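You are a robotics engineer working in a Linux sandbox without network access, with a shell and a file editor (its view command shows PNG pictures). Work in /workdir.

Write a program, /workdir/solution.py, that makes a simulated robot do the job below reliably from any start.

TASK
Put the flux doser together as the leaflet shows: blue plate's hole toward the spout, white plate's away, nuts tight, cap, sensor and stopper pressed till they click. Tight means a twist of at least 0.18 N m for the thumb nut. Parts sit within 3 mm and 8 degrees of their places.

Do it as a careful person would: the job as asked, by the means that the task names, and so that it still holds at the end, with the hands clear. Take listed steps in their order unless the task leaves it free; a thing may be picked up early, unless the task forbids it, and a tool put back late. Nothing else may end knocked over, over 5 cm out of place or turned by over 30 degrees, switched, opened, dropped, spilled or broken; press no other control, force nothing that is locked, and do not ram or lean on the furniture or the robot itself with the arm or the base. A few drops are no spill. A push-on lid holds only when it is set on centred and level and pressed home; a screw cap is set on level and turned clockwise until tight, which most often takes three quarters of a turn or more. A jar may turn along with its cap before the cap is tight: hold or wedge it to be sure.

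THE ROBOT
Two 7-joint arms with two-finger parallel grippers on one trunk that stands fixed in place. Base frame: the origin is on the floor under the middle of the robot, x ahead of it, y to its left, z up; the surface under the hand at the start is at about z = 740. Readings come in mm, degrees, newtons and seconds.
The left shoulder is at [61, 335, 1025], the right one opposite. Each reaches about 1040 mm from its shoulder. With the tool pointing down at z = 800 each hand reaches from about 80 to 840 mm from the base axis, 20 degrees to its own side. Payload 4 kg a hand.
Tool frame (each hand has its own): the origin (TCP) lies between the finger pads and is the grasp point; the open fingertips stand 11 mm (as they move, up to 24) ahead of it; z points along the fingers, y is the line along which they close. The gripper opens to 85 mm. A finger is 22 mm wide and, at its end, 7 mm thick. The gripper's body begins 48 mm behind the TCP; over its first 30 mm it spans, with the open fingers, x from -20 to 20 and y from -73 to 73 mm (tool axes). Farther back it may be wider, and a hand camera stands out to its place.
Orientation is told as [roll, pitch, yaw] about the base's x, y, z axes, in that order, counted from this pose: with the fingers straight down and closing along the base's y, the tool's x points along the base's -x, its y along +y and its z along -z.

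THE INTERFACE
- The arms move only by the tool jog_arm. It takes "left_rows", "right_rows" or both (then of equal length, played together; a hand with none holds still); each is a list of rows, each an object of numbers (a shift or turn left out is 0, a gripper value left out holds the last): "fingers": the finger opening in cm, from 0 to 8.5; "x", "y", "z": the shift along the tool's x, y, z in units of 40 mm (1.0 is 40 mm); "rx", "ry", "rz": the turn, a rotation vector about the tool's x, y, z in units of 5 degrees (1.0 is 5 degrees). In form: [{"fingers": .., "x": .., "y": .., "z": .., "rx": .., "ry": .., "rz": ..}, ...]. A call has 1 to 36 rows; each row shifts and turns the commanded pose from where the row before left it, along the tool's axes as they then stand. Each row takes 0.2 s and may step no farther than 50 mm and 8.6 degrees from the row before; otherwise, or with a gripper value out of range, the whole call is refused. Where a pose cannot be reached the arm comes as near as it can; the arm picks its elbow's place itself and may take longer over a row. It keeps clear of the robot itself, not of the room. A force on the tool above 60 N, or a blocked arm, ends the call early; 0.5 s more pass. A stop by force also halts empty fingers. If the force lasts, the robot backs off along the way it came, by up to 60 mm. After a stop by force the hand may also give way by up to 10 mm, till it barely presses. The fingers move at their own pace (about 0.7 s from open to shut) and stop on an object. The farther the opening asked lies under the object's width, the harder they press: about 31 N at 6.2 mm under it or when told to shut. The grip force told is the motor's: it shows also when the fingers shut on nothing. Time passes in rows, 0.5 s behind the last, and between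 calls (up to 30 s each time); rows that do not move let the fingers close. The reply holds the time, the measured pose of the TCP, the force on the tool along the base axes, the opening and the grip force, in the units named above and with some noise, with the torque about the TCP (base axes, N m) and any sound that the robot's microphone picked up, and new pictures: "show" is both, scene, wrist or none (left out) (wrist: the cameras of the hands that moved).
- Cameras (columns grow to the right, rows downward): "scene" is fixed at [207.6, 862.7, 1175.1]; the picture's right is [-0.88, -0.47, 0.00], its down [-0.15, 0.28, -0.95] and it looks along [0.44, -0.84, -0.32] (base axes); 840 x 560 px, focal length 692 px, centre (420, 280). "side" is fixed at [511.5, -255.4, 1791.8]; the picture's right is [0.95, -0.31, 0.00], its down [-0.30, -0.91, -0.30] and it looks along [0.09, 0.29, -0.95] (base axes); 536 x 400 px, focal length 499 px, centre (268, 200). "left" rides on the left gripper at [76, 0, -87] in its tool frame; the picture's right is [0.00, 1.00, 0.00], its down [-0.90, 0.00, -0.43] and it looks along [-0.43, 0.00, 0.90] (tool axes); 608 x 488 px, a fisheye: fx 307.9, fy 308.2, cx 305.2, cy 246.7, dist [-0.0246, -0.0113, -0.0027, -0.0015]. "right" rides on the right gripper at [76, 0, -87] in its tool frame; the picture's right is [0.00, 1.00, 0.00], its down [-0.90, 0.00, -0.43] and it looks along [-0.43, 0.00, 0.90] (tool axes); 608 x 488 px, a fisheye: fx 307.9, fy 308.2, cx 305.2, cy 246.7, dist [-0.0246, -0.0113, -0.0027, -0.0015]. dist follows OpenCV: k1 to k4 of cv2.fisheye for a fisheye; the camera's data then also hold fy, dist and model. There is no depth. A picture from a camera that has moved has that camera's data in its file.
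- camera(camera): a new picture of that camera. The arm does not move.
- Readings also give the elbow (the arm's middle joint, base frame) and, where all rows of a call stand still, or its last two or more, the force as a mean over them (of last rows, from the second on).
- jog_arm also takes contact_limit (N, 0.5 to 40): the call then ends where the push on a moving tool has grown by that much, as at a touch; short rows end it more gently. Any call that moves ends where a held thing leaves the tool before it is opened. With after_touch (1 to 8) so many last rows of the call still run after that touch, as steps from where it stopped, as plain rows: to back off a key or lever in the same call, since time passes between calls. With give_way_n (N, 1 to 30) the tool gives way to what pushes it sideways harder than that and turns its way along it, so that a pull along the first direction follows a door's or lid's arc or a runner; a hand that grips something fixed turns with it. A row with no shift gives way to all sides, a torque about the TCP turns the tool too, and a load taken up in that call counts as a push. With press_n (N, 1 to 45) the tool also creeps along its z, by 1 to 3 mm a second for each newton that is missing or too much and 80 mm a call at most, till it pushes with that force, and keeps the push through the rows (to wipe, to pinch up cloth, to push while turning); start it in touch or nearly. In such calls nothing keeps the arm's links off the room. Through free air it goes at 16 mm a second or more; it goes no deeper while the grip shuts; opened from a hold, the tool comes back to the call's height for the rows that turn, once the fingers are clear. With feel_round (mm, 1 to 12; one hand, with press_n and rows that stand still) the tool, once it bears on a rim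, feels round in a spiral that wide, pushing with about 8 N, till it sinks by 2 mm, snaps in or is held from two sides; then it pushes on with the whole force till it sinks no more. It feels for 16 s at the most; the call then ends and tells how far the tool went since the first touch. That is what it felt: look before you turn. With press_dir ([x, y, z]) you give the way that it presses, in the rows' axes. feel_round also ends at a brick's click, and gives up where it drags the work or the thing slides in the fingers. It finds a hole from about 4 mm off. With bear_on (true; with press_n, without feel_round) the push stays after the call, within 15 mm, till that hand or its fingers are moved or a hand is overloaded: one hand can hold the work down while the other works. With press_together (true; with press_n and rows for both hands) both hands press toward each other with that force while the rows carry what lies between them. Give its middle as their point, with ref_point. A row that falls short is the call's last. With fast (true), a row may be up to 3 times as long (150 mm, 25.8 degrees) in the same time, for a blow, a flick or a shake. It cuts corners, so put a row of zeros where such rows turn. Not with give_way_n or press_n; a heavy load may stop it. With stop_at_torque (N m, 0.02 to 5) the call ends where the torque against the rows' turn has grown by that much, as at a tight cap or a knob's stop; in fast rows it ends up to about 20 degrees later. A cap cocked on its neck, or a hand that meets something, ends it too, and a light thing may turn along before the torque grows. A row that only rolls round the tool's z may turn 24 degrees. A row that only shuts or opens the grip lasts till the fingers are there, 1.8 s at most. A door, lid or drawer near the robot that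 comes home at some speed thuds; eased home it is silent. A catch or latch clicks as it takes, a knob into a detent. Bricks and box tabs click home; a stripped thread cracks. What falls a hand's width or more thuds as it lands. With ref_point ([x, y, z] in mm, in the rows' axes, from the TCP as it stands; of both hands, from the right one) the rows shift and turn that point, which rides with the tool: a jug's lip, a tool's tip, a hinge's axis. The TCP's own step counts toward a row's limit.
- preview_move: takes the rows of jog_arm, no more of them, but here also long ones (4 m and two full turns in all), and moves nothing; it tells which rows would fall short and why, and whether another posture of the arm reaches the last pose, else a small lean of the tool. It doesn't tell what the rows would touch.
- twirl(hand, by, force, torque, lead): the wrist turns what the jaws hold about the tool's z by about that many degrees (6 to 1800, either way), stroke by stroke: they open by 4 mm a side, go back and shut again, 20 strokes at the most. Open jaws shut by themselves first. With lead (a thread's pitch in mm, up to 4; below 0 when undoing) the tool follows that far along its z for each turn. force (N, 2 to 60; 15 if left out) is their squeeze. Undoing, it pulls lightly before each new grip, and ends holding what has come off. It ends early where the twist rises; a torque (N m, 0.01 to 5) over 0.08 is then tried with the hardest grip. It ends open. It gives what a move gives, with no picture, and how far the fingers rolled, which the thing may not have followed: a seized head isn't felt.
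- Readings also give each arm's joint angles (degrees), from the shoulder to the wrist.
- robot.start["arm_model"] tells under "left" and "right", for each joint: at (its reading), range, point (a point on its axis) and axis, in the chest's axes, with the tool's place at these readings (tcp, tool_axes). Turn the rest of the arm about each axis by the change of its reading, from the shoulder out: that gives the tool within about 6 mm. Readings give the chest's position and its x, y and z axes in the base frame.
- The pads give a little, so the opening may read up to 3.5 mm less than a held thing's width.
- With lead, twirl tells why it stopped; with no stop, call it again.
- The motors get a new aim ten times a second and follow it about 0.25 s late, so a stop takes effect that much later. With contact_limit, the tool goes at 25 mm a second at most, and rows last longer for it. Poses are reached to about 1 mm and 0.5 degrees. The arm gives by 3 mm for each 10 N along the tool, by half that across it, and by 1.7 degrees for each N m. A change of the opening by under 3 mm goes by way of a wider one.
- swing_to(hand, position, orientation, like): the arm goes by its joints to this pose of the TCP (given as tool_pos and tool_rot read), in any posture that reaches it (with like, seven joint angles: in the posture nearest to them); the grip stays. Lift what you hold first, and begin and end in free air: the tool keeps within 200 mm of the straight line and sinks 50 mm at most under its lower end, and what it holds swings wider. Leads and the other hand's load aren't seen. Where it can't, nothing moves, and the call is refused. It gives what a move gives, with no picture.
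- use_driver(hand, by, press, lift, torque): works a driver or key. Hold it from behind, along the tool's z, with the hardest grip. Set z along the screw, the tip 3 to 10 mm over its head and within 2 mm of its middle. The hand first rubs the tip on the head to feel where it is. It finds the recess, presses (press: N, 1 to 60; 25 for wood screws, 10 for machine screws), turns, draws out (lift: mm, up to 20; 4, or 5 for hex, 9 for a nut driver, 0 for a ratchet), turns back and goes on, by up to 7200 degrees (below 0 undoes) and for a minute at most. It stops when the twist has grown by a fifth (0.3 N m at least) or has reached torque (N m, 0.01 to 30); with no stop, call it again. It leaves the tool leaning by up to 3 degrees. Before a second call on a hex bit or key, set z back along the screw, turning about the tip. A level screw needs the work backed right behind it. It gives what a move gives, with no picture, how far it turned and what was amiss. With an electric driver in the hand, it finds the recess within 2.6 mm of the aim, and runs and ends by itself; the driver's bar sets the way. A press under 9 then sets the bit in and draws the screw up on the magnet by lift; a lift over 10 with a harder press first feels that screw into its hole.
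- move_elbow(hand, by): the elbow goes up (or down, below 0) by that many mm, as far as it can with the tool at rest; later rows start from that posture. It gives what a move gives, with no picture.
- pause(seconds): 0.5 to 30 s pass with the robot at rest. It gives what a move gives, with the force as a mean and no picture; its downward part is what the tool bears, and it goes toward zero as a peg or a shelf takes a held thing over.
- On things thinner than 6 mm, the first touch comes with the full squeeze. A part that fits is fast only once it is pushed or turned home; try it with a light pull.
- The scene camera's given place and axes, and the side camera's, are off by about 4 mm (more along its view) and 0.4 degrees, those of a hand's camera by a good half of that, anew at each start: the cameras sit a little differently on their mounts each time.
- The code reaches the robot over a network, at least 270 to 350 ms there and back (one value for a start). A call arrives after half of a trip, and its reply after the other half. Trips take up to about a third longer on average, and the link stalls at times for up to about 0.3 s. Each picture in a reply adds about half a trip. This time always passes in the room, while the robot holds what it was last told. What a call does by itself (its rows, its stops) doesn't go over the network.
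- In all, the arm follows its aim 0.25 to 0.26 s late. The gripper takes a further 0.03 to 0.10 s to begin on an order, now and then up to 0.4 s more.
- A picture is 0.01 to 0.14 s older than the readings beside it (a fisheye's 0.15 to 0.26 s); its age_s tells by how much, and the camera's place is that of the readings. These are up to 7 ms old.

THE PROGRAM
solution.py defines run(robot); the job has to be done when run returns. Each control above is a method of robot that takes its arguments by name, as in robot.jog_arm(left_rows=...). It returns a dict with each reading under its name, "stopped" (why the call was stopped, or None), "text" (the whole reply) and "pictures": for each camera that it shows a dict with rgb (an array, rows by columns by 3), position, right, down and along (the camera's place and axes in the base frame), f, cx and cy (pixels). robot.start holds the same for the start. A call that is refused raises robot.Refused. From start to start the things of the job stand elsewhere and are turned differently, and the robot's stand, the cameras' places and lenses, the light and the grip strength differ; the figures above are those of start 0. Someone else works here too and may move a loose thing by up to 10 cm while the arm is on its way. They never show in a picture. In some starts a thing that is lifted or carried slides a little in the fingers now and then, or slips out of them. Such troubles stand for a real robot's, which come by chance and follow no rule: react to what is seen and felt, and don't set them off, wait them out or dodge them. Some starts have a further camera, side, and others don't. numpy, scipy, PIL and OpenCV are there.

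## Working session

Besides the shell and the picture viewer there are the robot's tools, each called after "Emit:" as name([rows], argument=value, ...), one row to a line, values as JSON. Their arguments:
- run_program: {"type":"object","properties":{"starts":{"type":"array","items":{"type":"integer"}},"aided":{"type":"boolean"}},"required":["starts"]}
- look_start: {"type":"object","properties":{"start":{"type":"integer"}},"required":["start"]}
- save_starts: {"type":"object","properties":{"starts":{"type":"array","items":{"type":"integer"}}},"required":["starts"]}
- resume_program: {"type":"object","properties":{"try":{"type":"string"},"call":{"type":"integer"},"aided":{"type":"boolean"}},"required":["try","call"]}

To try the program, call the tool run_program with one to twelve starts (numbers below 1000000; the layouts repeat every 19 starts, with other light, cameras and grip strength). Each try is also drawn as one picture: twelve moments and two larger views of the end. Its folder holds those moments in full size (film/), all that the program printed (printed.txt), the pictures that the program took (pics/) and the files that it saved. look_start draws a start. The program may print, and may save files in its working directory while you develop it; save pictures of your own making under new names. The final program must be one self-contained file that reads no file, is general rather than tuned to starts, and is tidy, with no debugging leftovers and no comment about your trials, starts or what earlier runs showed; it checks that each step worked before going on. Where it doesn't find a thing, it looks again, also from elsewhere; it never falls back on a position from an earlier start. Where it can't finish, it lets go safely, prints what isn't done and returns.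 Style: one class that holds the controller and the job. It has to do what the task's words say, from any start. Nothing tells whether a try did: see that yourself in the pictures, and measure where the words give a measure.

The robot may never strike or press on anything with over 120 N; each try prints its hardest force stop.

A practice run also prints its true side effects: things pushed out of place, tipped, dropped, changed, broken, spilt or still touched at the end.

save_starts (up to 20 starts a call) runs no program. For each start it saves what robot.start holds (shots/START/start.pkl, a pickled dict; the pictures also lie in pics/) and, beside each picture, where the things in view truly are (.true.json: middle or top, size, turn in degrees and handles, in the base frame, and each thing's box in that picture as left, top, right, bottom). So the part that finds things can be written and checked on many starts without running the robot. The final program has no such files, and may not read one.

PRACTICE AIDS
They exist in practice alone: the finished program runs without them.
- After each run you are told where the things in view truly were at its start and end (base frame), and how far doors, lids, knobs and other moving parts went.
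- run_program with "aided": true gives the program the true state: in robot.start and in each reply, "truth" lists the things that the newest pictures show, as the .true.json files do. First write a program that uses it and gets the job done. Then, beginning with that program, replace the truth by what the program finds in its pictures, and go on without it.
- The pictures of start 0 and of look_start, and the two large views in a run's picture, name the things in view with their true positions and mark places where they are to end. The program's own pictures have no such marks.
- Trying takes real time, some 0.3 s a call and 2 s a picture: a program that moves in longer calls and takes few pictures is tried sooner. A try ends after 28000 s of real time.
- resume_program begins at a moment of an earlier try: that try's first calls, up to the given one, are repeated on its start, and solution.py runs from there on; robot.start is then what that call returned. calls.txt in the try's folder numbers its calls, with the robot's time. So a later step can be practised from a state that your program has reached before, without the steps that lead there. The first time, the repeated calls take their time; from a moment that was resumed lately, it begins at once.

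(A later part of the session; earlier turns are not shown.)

```bash
cd /workdir; cat src/g_job.py src/z_run.py
```

```text
    # ---- Looking around ----

    def sweep(self, hand):
        """Pictures of this hand's half of the table; after a trouble they are taken from elsewhere."""
        self.use(hand)
        views, side, shift = [], SIDES[hand], 25 * (self.troubles % 3)
        for x, y, z, lean in SURVEY:
            station = pose_of((x - shift, side * (y + shift), z), (0, 0, side * 35))
            self.travel(hand, station @ pose_of(turn=(0, -lean, 0)) @ DOWN, 85)
            views.append(self.look(hand))
        self.grey[hand] = np.median([self.table_colour(view) for view in views], 0)
        return views

    def look_from(self, hand, place, twist, aside, height):
        """A picture of a place on the table, taken with this twist of the wrist."""
        self.use(hand)
        outward = heading(self.wrist_offset(hand, pose_of(place[:3, 3]) @ DOWN))
        tool = pose_of((*place[:2, 3], TABLE + height), (0, 0, outward + SIDES[hand] * twist)) @ pose_of((aside, 0, 0))
        tool = self.within_reach(hand, tool @ DOWN)
        lift = max(0, self.flying_level(tool, self.obstacles()) - tool[2, 3])
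        self.travel(hand, raised(tool, lift), None if self.held else 85)
        return self.look(hand)

    def looks_around(self, place):
        """Pictures of a place from two sides, one by one."""
        hand = self.held.hand if self.held else self.nearer_hand(place)
        for twist in (90, 270):
            yield self.look_from(hand, place, twist + 30 * (self.troubles % 3 - 1), 0, 225)

    def calibrate(self, hand, views):
        """Finds how the hand's camera sits on its mount, by adding four views of the drive to these."""
        views += [self.look_from(hand, self.drive, twist, aside, 215)
                  for twist, aside in ((40, 0), (125, 30), (215, 60), (305, 0))]
        near = [view for view in views if view.hand == hand and length(view.camera[:2, 3] - self.drive[:2, 3]) < 260]
        self.drive, share = self.fit(PARTS['drive'].solids, near, self.drive, (5, 5, 0, 0, 0, 3), (8, 6, 4, 2.5, 1.5),
                                     calibrate=True)
        if share < LIKELY:
            self.mount[hand] = np.eye(4)
            raise RuntimeError('the drive does not look the same from all sides')

    def survey(self):
        """Finds the drive, the parts and what else is on the table."""
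        self.drive, self.loose = None, {}
        for hand in SIDES:
            self.swing_home(hand)
        views = self.sweep('left') + self.sweep('right')
        charts = self.locate(['drive', 'white plate'], views, *TABLE_GRID, least=0.2)
        if 'drive' not in self.loose:
            raise RuntimeError('the drive is nowhere to be seen')
        self.drive = self.loose.pop('drive')
        self.map_clutter(charts[10], *TABLE_GRID)
        for hand in ('right', 'left'):
            self.calibrate(hand, views)
        self.map_clutter(self.locate(list(PARTS)[1:], views, *TABLE_GRID)[10], *TABLE_GRID)
        return True

    def search(self, name):
        """Looks for a part around the places where it has been, then all over the table."""
        views, tumbled = [], len(self.trail) > 1 or self.troubles > 1
        for place in self.trail:
            for view, least in zip(self.looks_around(place), (SURE, LIKELY)):
                views.append(view)
                self.locate([name], views, *grid_around(place), tumbled, least)
                if name in self.loose:
                    return
        self.locate([name], views + self.sweep('left') + self.sweep('right'), *TABLE_GRID, tumbled=True)
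        if name not in self.loose:
            raise RuntimeError(f'the {name} is nowhere to be seen')

    def track_drive(self, view, screens=()):
        """Corrects the pose of the drive, which slides easily; returns False if the picture shows it gone."""
        solids = self.assembly()
        match = self.match_edges(view, solids, self.drive, 3, screens)
        if match is None or len(match[0]) < 100:
            return bool(screens)
        best = self.fit(solids, [view], self.drive, (1, 1, 0, 0, 0, 0.5), (3, 2, 1.5), screens=screens)
        if best[1] < 0.52:
            guesses = [shift @ self.drive for shift in around(5)] + [self.drive @ spin(yaw) for yaw in (-3, 0, 3)]
            pose, share = best_of([self.fit(solids, [view], guess, (4, 4, 0, 0, 0, 3), (8, 6, 4, 2.5, 1.5), screens=screens)
                                   for guess in guesses])
            best = best_of([best, (pose, share - 0.04)])
        if best[1] > 0.4:
            self.drive = best[0]
        return best[1] > 0.4

    def find_drive(self):
        """Looks for the drive where it was and around there; returns the picture that showed it."""
        views, last = [], self.drive
        for view in self.looks_around(last):
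            views.append(view)
            if self.track_drive(view):
                return view
        self.locate(['drive'], views, *grid_around(last))
        if 'drive' not in self.loose:
            raise RuntimeError('the drive is nowhere to be seen')
        found = self.loose.pop('drive')
        self.drive = found if found[:, 0] @ last[:, 0] > 0 else found @ spin(180)
        return views[-1]

    def seat_score(self, name, view):
        """How well a picture shows the part on its seat; a nut may still stand higher."""
        part = PARTS[name]
        heights = (1, 3, 6) if part.fastening == 'screw' else (0,)
        return max(self.fit(part.solids, [view], raised(self.seat_of(name), height), (1, 1, 0.5, 0, 0, 2), (3, 2, 1.5))[1]
                   for height in heights)

    # ---- Handling a part ----

    def pick(self, name, grasp):
        """Takes a close look at a part and grips it."""
        hand = grasp.hand
        self.use(hand)
        self.travel(hand, raised(grasp.pose @ grasp.grip, 65), grasp.width + 18)
        pose, score = self.examine(name, [self.look(hand)], grasp.pose, 4)
        self.trail = [self.loose.pop(name)]
        if score < LIKELY:
            self.decoys.append(grasp.pose)
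            raise RuntimeError(f'the {name} is not where it was')
        if length(turn_of(inverse(grasp.pose) @ pose)) > 20 or length(pose[:3, 3] - grasp.pose[:3, 3]) > 12:
            self.loose[name] = pose
            raise RuntimeError(f'the {name} lies differently than it seemed')
        tool = pose @ grasp.grip
        self.follow(hand, [self.within_reach(hand, raised(tool, 45)), tool], 10, contact_limit=5)
        if self.tool[hand][2, 3] > tool[2, 3] + 3:
            tips = [(0, side * (self.opening[hand] / 2 + 12), 10) for side in (-1, 1)]
            self.clutter = np.vstack([self.clutter, carry(tool, tips)])
            raise RuntimeError(f'something is in the way at the {name}')
        self.jog(hand, [{'fingers': 0}])
        if abs(self.opening[hand] - grasp.width) > 4:
            raise RuntimeError(f'the fingers missed the {name}')
        held = inverse(self.tool[hand]) @ pose
        held[1, 3] = inverse(grasp.grip)[1, 3]
        self.held = Held(name, hand, held, self.opening[hand], grasp.seat, pose if grasp.place is None else grasp.place)

    def measure_held(self, view):
        """Finds how the held part sits between the fingers; it may have slid, tipped or turned there."""
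        part, pose = PARTS[self.held.name], view.tool @ self.held.pose
        turn = 3 if part.symmetry else 0
        best = self.fit(part.solids, [view], pose, (2, 0.5, 0.3, 0, 0, turn), (4, 2.5, 1.5), view.tool)
        if best[1] < 0.62:
            pads = view.tool @ pose_of((0, 0, self.fingertip(self.held.width) - 4))
            guesses = [pads @ pose_of((x, 0, z), (0, tip, 0)) @ inverse(pads) @ pose for x, z, tip in
                       ((0, 0, 0), (0, 4, 0), (0, 8, 0), (4, 2, 0), (-4, 2, 0), (0, 2, 10), (0, 2, -10))]
            guesses += [pose @ spin(yaw) for yaw in (-9, 9) if turn]
            pose, share = best_of([self.fit(part.solids, [view], guess, (3, 0.5, 3, 0.3, 5, turn), (8, 4, 2.5, 1.5), view.tool)
                                   for guess in guesses])
            best = best_of([best, (pose, share - 0.18)])
        self.held = self.held._replace(pose=inverse(view.tool) @ best[0])

    def let_go(self, hand, level):
        """Opens the fingers a little and draws the hand up."""
        self.held = None
        self.go_to_level(hand, max(level, self.tool[hand][2, 3] + 25), step=30, opening=self.opening[hand] + 10)

    def set_down(self):
        """Stands the held part on its place on the table; after a trouble it has to be found anew there."""
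        name, hand, place = self.held.name, self.held.hand, self.held.place
        self.travel(hand, raised(place @ inverse(self.held.pose), 30))
        self.measure_held(self.look(hand))
        tool = place @ inverse(self.held.pose)
        self.follow(hand, [raised(tool, 15), raised(tool, -6)], 4, contact_limit=3)
        self.trail.insert(0, place)
        if not self.troubles:
            self.loose[name] = place
        self.let_go(hand, self.tool[hand][2, 3] + 65)

    def aim(self):
        """Brings the held part over its seat; returns the tool's pose for the part to be home."""
        part, hand = PARTS[self.held.name], self.held.hand
        self.travel(hand, raised(self.drive @ self.held.seat @ inverse(self.held.pose), part.entry + 16))
        view = self.look(hand)
        self.measure_held(view)
        if not self.track_drive(view, [(part.solids, view.tool @ self.held.pose)]) and self.troubles < 2:
            raise RuntimeError('the drive is not where it was')
        return self.drive @ self.held.seat @ inverse(self.held.pose)

    def lower(self, home, stop):
        """Lowers the held part, feeling it past every rim that it catches on, till it is within stop of home."""
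        hand, entry = self.held.hand, PARTS[self.held.name].entry
        path = [self.within_reach(hand, raised(home, entry + 6)), raised(home, entry + 2), raised(home, -4)]
        for _ in range(4):
            before = self.tool[hand][2, 3]
            self.follow(hand, path, 5, contact_limit=7)
            if self.tool[hand][2, 3] - home[2, 3] > stop:
                self.jog(hand, [{}] * 3, press_n=10, feel_round=3)
            if self.tool[hand][2, 3] - home[2, 3] <= stop:
                return
            if len(path) == 1 and self.tool[hand][2, 3] > before - 2:
                break
            path = [pose_of((*self.tool[hand][:2, 3], home[2, 3] - 4), turn_of(home))]
        raise RuntimeError(f'the {self.held.name} does not go in')

    def press_till_click(self):
        forces = [16, 24, 32]
        while not re.search('heard:.*(snap|click)', self.heard):
            if not forces:
                raise RuntimeError(f'the {self.held.name} did not click')
            self.jog(self.held.hand, [{}] * 5, press_n=forces.pop(0))

    def mount_held(self):
        """Puts the held part on its seat and makes it fast."""
        name, hand = self.held.name, self.held.hand
        part = PARTS[name]
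        home = self.aim()
        self.heard = ''
        self.lower(home, {'rest': 3, 'click': 5, 'screw': 9}[part.fastening])
        if part.fastening == 'click':
            self.press_till_click()
        self.held = None
        self.trail.append(self.drive)
        if part.fastening == 'screw':
            self.run_down(name, hand)
        self.let_go(hand, TABLE + 210)
        view = self.look(hand)
        self.track_drive(view, [(part.solids, self.seat_of(name))])
        if self.seat_score(name, view) < 0.2:
            raise RuntimeError(f'the {name} does not show on its seat')

    def is_mounted(self, name):
        """Whether a part that left the fingers over the drive has come to sit in its place."""
        if not self.trail or length(self.trail[-1][:2, 3] - self.drive[:2, 3]) > 70:
            return False
        view = self.find_drive()
        return (self.seat_score(name, view) > 0.3
                and self.colour_share(name, [view], self.seat_of(name)) > 0.5 * COLOURS[PARTS[name].colour][4])

    def install(self, name):
        """Takes a part to its seat or, if no hand can, to a better spot; returns whether it is mounted."""
        if name not in self.loose:
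            if self.is_mounted(name):
                self.built.append(name)
                return True
            self.search(name)
        grasp = self.plan(name, self.loose[name]) or self.plan_relay(name, self.loose[name])
        if grasp is None:
            self.trail = [self.loose.pop(name)]
            raise RuntimeError(f'the {name} cannot be gripped where it lies')
        self.pick(name, grasp)
        if grasp.seat is None:
            self.set_down()
            return False
        self.mount_held()
        self.built.append(name)
        return True

    # ---- The nuts ----

    def nut_stance(self, name, hand, height):
        """The tool's pose for turning a nut that stands this high over its seat."""
        grip = self.grips(name)[0][0]
        position = carry(self.seat_of(name), grip[:3, 3] + (0, 0, height))
        return pose_of(position, (0, 0, self.attitude(hand, self.goal[hand])[1])) @ DOWN

    def run_down(self, name, hand):
        """Runs a nut down its stud in long strokes of the wrist, till it is about to touch the holder."""
        step, to_go = 23.5, FREE_THREAD
        lead = THREAD_PITCH * step / 360
        self.follow(hand, [self.nut_stance(name, hand, to_go)], opening=36)
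        for _ in range(11):
            back = int((160 + SIDES[hand] * self.joints[hand][6]) / step)
            self.jog(hand, [{'fingers': 3.6}] + [{'rz': -step / 5}] * back)
            count = min(round(to_go / lead), int((160 - SIDES[hand] * self.joints[hand][6]) / step))
            centring = row_between(self.goal[hand], self.nut_stance(name, hand, 0.6 + to_go))
            before = heading(self.tool[hand][:, 0])
            self.jog(hand, [centring, {'fingers': 2.3}] + [{'z': lead / 40, 'rz': step / 5}] * count, stop_at_torque=0.22)
            to_go -= THREAD_PITCH * (wrap(before - heading(self.tool[hand][:, 0]) - 160) + 160) / 360
            if to_go < 2 * lead:
                return

    def turn_nut(self, name, by):
        """Turns a nut on its stud till it is tight, or back by so many degrees; returns how far it went."""
        hand = self.nearer_hand(self.drive)
        self.use(hand)
        outward = heading(self.wrist_offset(hand, self.seat_of(name) @ DOWN))
        self.travel(hand, pose_of(carry(self.seat_of(name), (0, 0, 65)), (0, 0, outward + 180)) @ DOWN, 38)
        self.track_drive(self.look(hand))
        stance = self.nut_stance(name, hand, 1)
        self.follow(hand, [raised(stance, 25), stance], 10, contact_limit=6)
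        if self.tool[hand][2, 3] > stance[2, 3] + 4:
            raise RuntimeError(f'the fingers do not get round the {name}')
        rolled = 0
        for _ in range(4):
            text = self.read(self.robot.twirl(hand=hand, by=by, torque=TIGHT if by > 0 else 2 * TIGHT,
                                              lead=THREAD_PITCH * np.sign(by)))['text']
            self.reset_goal(hand)
            rolled += sum(abs(float(angle)) for angle in re.findall(r'rolled: (-?[\d.]+)', text))
            slipped = re.search(r'at about ([\d.]+) N', text)
            if by < 0 or 'torque asked for' in text or slipped and float(slipped.group(1)) > 0.22:
                self.let_go(hand, TABLE + 225)
                return rolled
        raise RuntimeError(f'the {name} does not get tight')

    def holder_tilt(self, hand):
        """By how many degrees the holder's end under the first nut lies lower than the other."""
        view = self.look(hand)
        self.track_drive(view)
        seat, nuts = self.seat_of('holder'), [(NUT.solids, self.seat_of(name)) for name in NUTS]
        pose, _ = best_of([self.fit(PARTS['holder'].solids, [view], seat @ pose_of((0, 0, abs(tilt) / 2), (0, tilt, 0)),
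                                    (1, 1, 1, 0.3, 2, 0.5), (4, 2.5, 1.5), screens=nuts) for tilt in (-3, 0, 3)])
        return turn_of(inverse(seat) @ pose)[1]

    def tighten_nuts(self):
        """Tightens the nuts in turn; the holder rocks on the barrel, so neither may run ahead."""
        order = NUTS[::-1]
        for _ in range(3):
            for turn, name in enumerate(order * 2):
                if self.turn_nut(name, 900) < 45 and turn:
                    break
            tilt = self.holder_tilt(self.active)
            if abs(tilt) < 1.1:
                return True
            order = NUTS[::-1] if tilt > 0 else NUTS
            self.turn_nut(order[1], -(12 * np.radians(abs(tilt)) + 0.6) / THREAD_PITCH * 360)
        raise RuntimeError('the holder does not come level')

    # ---- The job ----

    def recover(self):
        """Frees the working hand after a trouble, letting go of what is stuck, and looks after the drive."""
        hand = self.active
        at_drive = self.drive is not None and length(self.tool[hand][:2, 3] - self.drive[:2, 3]) < 70
        level = max(self.tool[hand][2, 3], TABLE + (225 if at_drive else 95))
        if not self.held or self.go_to_level(hand, level, step=15, contact_limit=10):
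            self.trail += [self.tool[hand]] if self.held else []
            self.let_go(hand, level)
        self.use(hand)
        if self.held:
            self.set_down()
        if self.drive is not None:
            self.find_drive()

    def persist(self, step, attempts):
        """Repeats a step, clearing up after each trouble, till it tells that it is done; returns whether it is."""
        self.trail, self.decoys, self.troubles, troubled = [], [], 0, False
        for _ in range(attempts):
            try:
                if troubled:
                    troubled = False
                    self.recover()
                if step():
                    return True
            except (RuntimeError, ValueError, self.robot.Refused) as trouble:
                print(f'Trouble: {trouble}.')
                self.troubles, troubled = self.troubles + 1, True
        return False

    def withdraw(self):
        """Puts back what is still held and takes both hands clear."""
        if self.held:
            self.set_down()
        self.let_go(self.active, TABLE)
        for hand in SIDES:
            self.park(hand)
        return True

    def assemble(self):
        steps = [('finding the drive', self.survey, 4)]
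        for name in list(PARTS)[1:]:
            steps.append((f'mounting the {name}', partial(self.install, name), 12))
            if name == NUTS[-1]:
                steps.append(('tightening the nuts', self.tighten_nuts, 3))
        while steps and self.persist(*steps[0][1:]):
            steps.pop(0)
        self.persist(self.withdraw, 4)
        print(f'Not done: {", ".join(step[0] for step in steps)}.' if steps else 'The flux doser is assembled.')


def run(robot):
    Assembler(robot).assemble()
```

```bash
cd /workdir; cat ed.py lg.py off.py t19.py t20.py t2.py
```

```text
def sub(f,a,b,n=1):
    p='/workdir/src/'+f if not f.startswith('/') else f; s=open(p).read()
    assert s.count(a)==n,(f,a,s.count(a))
    open(p,'w').write(s.replace(a,b))
import sys,re,glob
d=glob.glob('/workdir/runs/%03d_start%s'%(int(sys.argv[1]),sys.argv[2]))[0]
a,b=(int(sys.argv[3]),int(sys.argv[4])) if len(sys.argv)>4 else (0,9999)
n=0
for l in open(d+'/log.txt'):
    m=re.match(r'#(\d+)|   \w+@(\d+)',l)
    if m: n=int(m.group(1) or m.group(2))
    if a<=n<=b: print(re.sub(r'\s+',' ',l.rstrip()).replace('; the commanded pose is now the measured one','').replace('the left tool went since the first touch','went').replace('the right tool went since the first touch','went')[:200])
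from tools import *
import time
def build(parts='abcdefg'):
    return ''.join(open(f).read() for f in sorted(glob.glob('/workdir/src/*.py')) if f.split('/')[-1][0] in parts)
exec(build())
R0=np.diag([-1.,1,-1])
def toolpose(p,r):
    T=np.eye(4);T[:3,:3]=Rotation.from_euler('xyz',r,degrees=True).as_matrix()@R0;T[:3,3]=p;return T
class Stub:
    def __init__(s,n=0): s.start=load(n%19)
NAMES={'doser drive':'drive','outlet plate':'blue plate','pocket wheel':'wheel','wheel housing':'housing','inlet plate':'white plate','stirrer':'stirrer','shaft cap':'cap','barrel':'barrel','bottle holder':'holder','thumb nut':'first nut','dust stopper':'stopper','level sensor':'sensor'}
def tpose(t):
    T=pose_of((*t['centre'][:2],740),(0,0,t['yaw']))
    return T@pose_of((0,-15.5,0)) if t['name']=='bottle holder' else T
def setup(n):
    A=Assembler(Stub(n)); shots,T=data(n)
    V=[(tag,A.view_of(h,pic,toolpose(p,r),85)) for tag,h,pic,p,r in shots]
    for h in SIDES: A.grey[h]=np.median([A.table_colour(v) for t,v in V if v.hand==h],0)
    P={}
    for t in T:
        if t['name'] in NAMES:
            l=P.setdefault(NAMES[t['name']],[])
            if all(length(q[:2,3]-tpose(t)[:2,3])>5 for q in l): l.append(tpose(t))
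    return A,V,P
def overlay(A,v,solids,pose,zoom=4,size=None,g=.7,step=None):
    eye=A.eye(v)[:3,3]
    L,D=A.outline(solids,carry(inverse(pose),eye),step or 2.*length(eye-pose[:3,3])/308); P=carry(pose,L); k=A.in_sight(v,P); px=A.project(v,P)
    c=(px.min(0)+px.max(0))/2
    size=size or 400
    if zoom is None: zoom=size/((px.max(0)-px.min(0)).max()+20)
    M=np.array([[zoom,0,size/2-zoom*c[0]],[0,zoom,size/2-zoom*c[1]]])
    im=gam(cv2.warpAffine(v.image,M,(size,size),flags=cv2.INTER_CUBIC),g).copy()
    for p,kk in zip(px,k):
        q=(M@np.r_[p,1]); cv2.circle(im,(int(q[0]*16+8),int(q[1]*16+8)),12,(255,0,255) if kk else (0,255,255),-1,cv2.LINE_AA,4)
    return im
def calibrated(n):
    A,V,P=setup(n)
    for h in ('left','right'):
        vs=[v for t,v in V if v.hand==h and (t=='drive' or length(v.camera[:2,3]-P['drive'][0][:2,3])<260)]
        if vs: A.fit(PARTS['drive'].solids,vs,P['drive'][0],(5,5,.5,0,0,3),(8,6,4,2.5,1.5),calibrate=True)
    return A,V,P
def vload(run,n):
    d=glob.glob(f'/workdir/runs/{run:03d}_*')[0] if isinstance(run,int) else run
    v,mount,grey,drive,built,held,loose=pickle.load(open(f'{d}/v{n:03d}.pkl','rb'))
    A=Assembler(Stub(0));A.mount,A.grey,A.drive,A.built,A.loose=mount,grey,drive,built,loose
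    A.held=held and Held(*(held+(None,None))[:6])
    return A,View(*v)
from off import *
import sys,collections
MARK={'drive':hole(9.5,60.4,0,-14.5),'blue plate':hole(9.3,9.4,0,-14.5),'white plate':hole(9.3,9.4,0,14.5)}
R=collections.defaultdict(list)
def both(A,k,vs,p):
    vs=A.best_views(vs,p)
    p=A.fit(PARTS[k].solids,vs,p,(4,4,0,0,0,6))[0]
    return [A.fit([MARK[k]],vs,q,(.7,.7,0,0,0,0),(2.5,1.5),screens=[(PARTS[k].solids,q)])[1] for q in (p,p@spin(180))]
for d in sorted(glob.glob('/workdir/runs/01[45]_start*')):
    ns=sorted(int(f[-7:-4]) for f in glob.glob(d+'/v*.pkl'))
    vs=[vload(d,n)[1] for n in ns[:20]]
    A,_=vload(d,ns[20]); T={}
    for n in ns[:12]:
        for t in pickle.load(open(f'{d}/t{n:03d}.pkl','rb')) if glob.glob(f'{d}/t{n:03d}.pkl') else []:
            if t['name'] in NAMES: T[NAMES[t['name']]]=tpose(t)
    mount=A.mount; A.mount={h:np.eye(4) for h in SIDES}
    R['drive raw'].append(both(A,'drive',vs[:12],T['drive'])); A.mount=mount
    R['drive cal'].append(both(A,'drive',vs,T['drive']))
    for k in ('blue plate','white plate'): R[k].append(both(A,k,vs,T[k]))
    import re
    for m in re.finditer(r'close@(\d+) .* score 0.[4-9]\d TRUE (blue plate|white plate)',open(d+'/log.txt').read()):
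        n=int(m.group(1)); A,v=vload(d,n)
        t=[t for t in pickle.load(open(f'{d}/t{n:03d}.pkl','rb')) if NAMES.get(t['name'])==m.group(2)][0]
        R[m.group(2)+' close'].append(both(A,m.group(2),[v],tpose(t)))
for k,l in R.items():
    l=np.array(l); print(k,len(l),'right',np.sort(l[:,0])[:4].round(2),'wrong',np.sort(l[:,1])[-4:].round(2),'margin',np.sort(l[:,0]-l[:,1])[:4].round(2))
from off import *
import sys,collections,re
R=collections.defaultdict(list)
for d in sorted(glob.glob('/workdir/runs/01[45]_start*')):
    for m in re.finditer(r'close@(\d+) .* score 0.[3-9]\d TRUE (stirrer|cap|first nut|white plate) off \[(.*)\] tilt (0|180)\b',open(d+'/log.txt').read()):
        if np.abs(np.array(m.group(3).split(),float)).max()>4: continue
        n=int(m.group(1)); A,v=vload(d,n); k=m.group(2)
        ts=[t for t in pickle.load(open(f'{d}/t{n:03d}.pkl','rb')) if NAMES.get(t['name'])==k]
        t=min(ts,key=lambda t:length(t['centre'][:2]-v.tool[:2,3]))
        p=A.loose.get(k); 
        if p is None or abs(p[2,2])<.9: continue
        q=p@pose_of((0,0,height_of(k)),(0,180,0))
        if p[2,2]<0: p,q=q,p
        R[k,m.group(4)].append([A.examine(k,[v],x,4)[1] for x in (p,q)])
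for k,l in sorted(R.items()):
    l=np.array(l); print(k,len(l),'up',np.sort(l[:,0])[[0,len(l)//2]].round(2),'up-flipped',np.sort(l[:,0]-l[:,1])[:6].round(2))
from off import *
import sys
xs,ys=TABLE_GRID
for n in map(int,sys.argv[1:]):
    A,V,P=calibrated(n); t0=time.time()
    vs=[v for t,v in V if t!='drive']
    mount=A.mount; A.mount={h:np.eye(4) for h in SIDES}
    ex=A.examine; log={}
    def examine(k,v,p,s=0):
        r=ex(k,v,p,s); log.setdefault(k,[]).append(r[1]); return r
    A.examine=examine
    charts=A.locate(['drive','white plate'],vs,xs,ys,least=.2)
    A.drive=A.loose.pop('drive'); A.map_clutter(charts[10],xs,ys); nl=len(A.leaflet)
    A.mount=mount; log.pop('white plate'); vs=[v for t,v in V]
    A.drive=ex('drive',vs,A.drive,4)[0]
    A.map_clutter(A.locate(list(PARTS)[1:],vs,xs,ys)[10],xs,ys); first={k:max(l) for k,l in log.items()}
    print('leaf',nl//30,len(A.leaflet)//30,end=' ')
    P['second nut']=P['first nut']
    out=[]
    for k in PARTS:
        p=A.drive if k=='drive' else A.loose.get(k)
        e=99 if p is None else min(length(p[:2,3]-t[:2,3]) for t in P[k])
        ok=e<3 and any(length(p[:2,3]-t[:2,3])<3 and (not PARTS[k].symmetry or abs(wrap(turn_of(inverse(t)@p)[2],PARTS[k].symmetry))<3) for t in P[k])
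        if not ok or first.get(k,0)<.55: out.append('%s %s%.2f e%.1f'%(k[:4],'' if ok else 'MISS ',first.get(k,0),e))
    t1=time.time()
    pickle.dump({k:v for k,v in A.__dict__.items() if k not in('robot','examine')},open(f'/tmp/state{n}.pkl','wb'))
    pl=[]
    for k in list(PARTS)[1:]:
        if k not in A.loose: continue
        g=A.plan(k,A.loose[k])
        if g is None:
            r=A.plan_relay(k,A.loose[k])
            pl.append('%s:%s'%(k[:4],'RELAY %s%d w%d lean%d %s'%(r.hand[0],r.cost,r.width,np.degrees(np.arccos(-r.grip[2,2]))+.5,r.place[:2,3].astype(int)) if r else 'NONE'))
        elif g.cost>25: pl.append('%s:%s%d'%(k[:4],g.hand[0],g.cost))
        A.built.append(k);del A.loose[k]
    print(n,', '.join(out),'|',', '.join(pl),int(t1-t0),int(time.time()-t1),flush=True)
```

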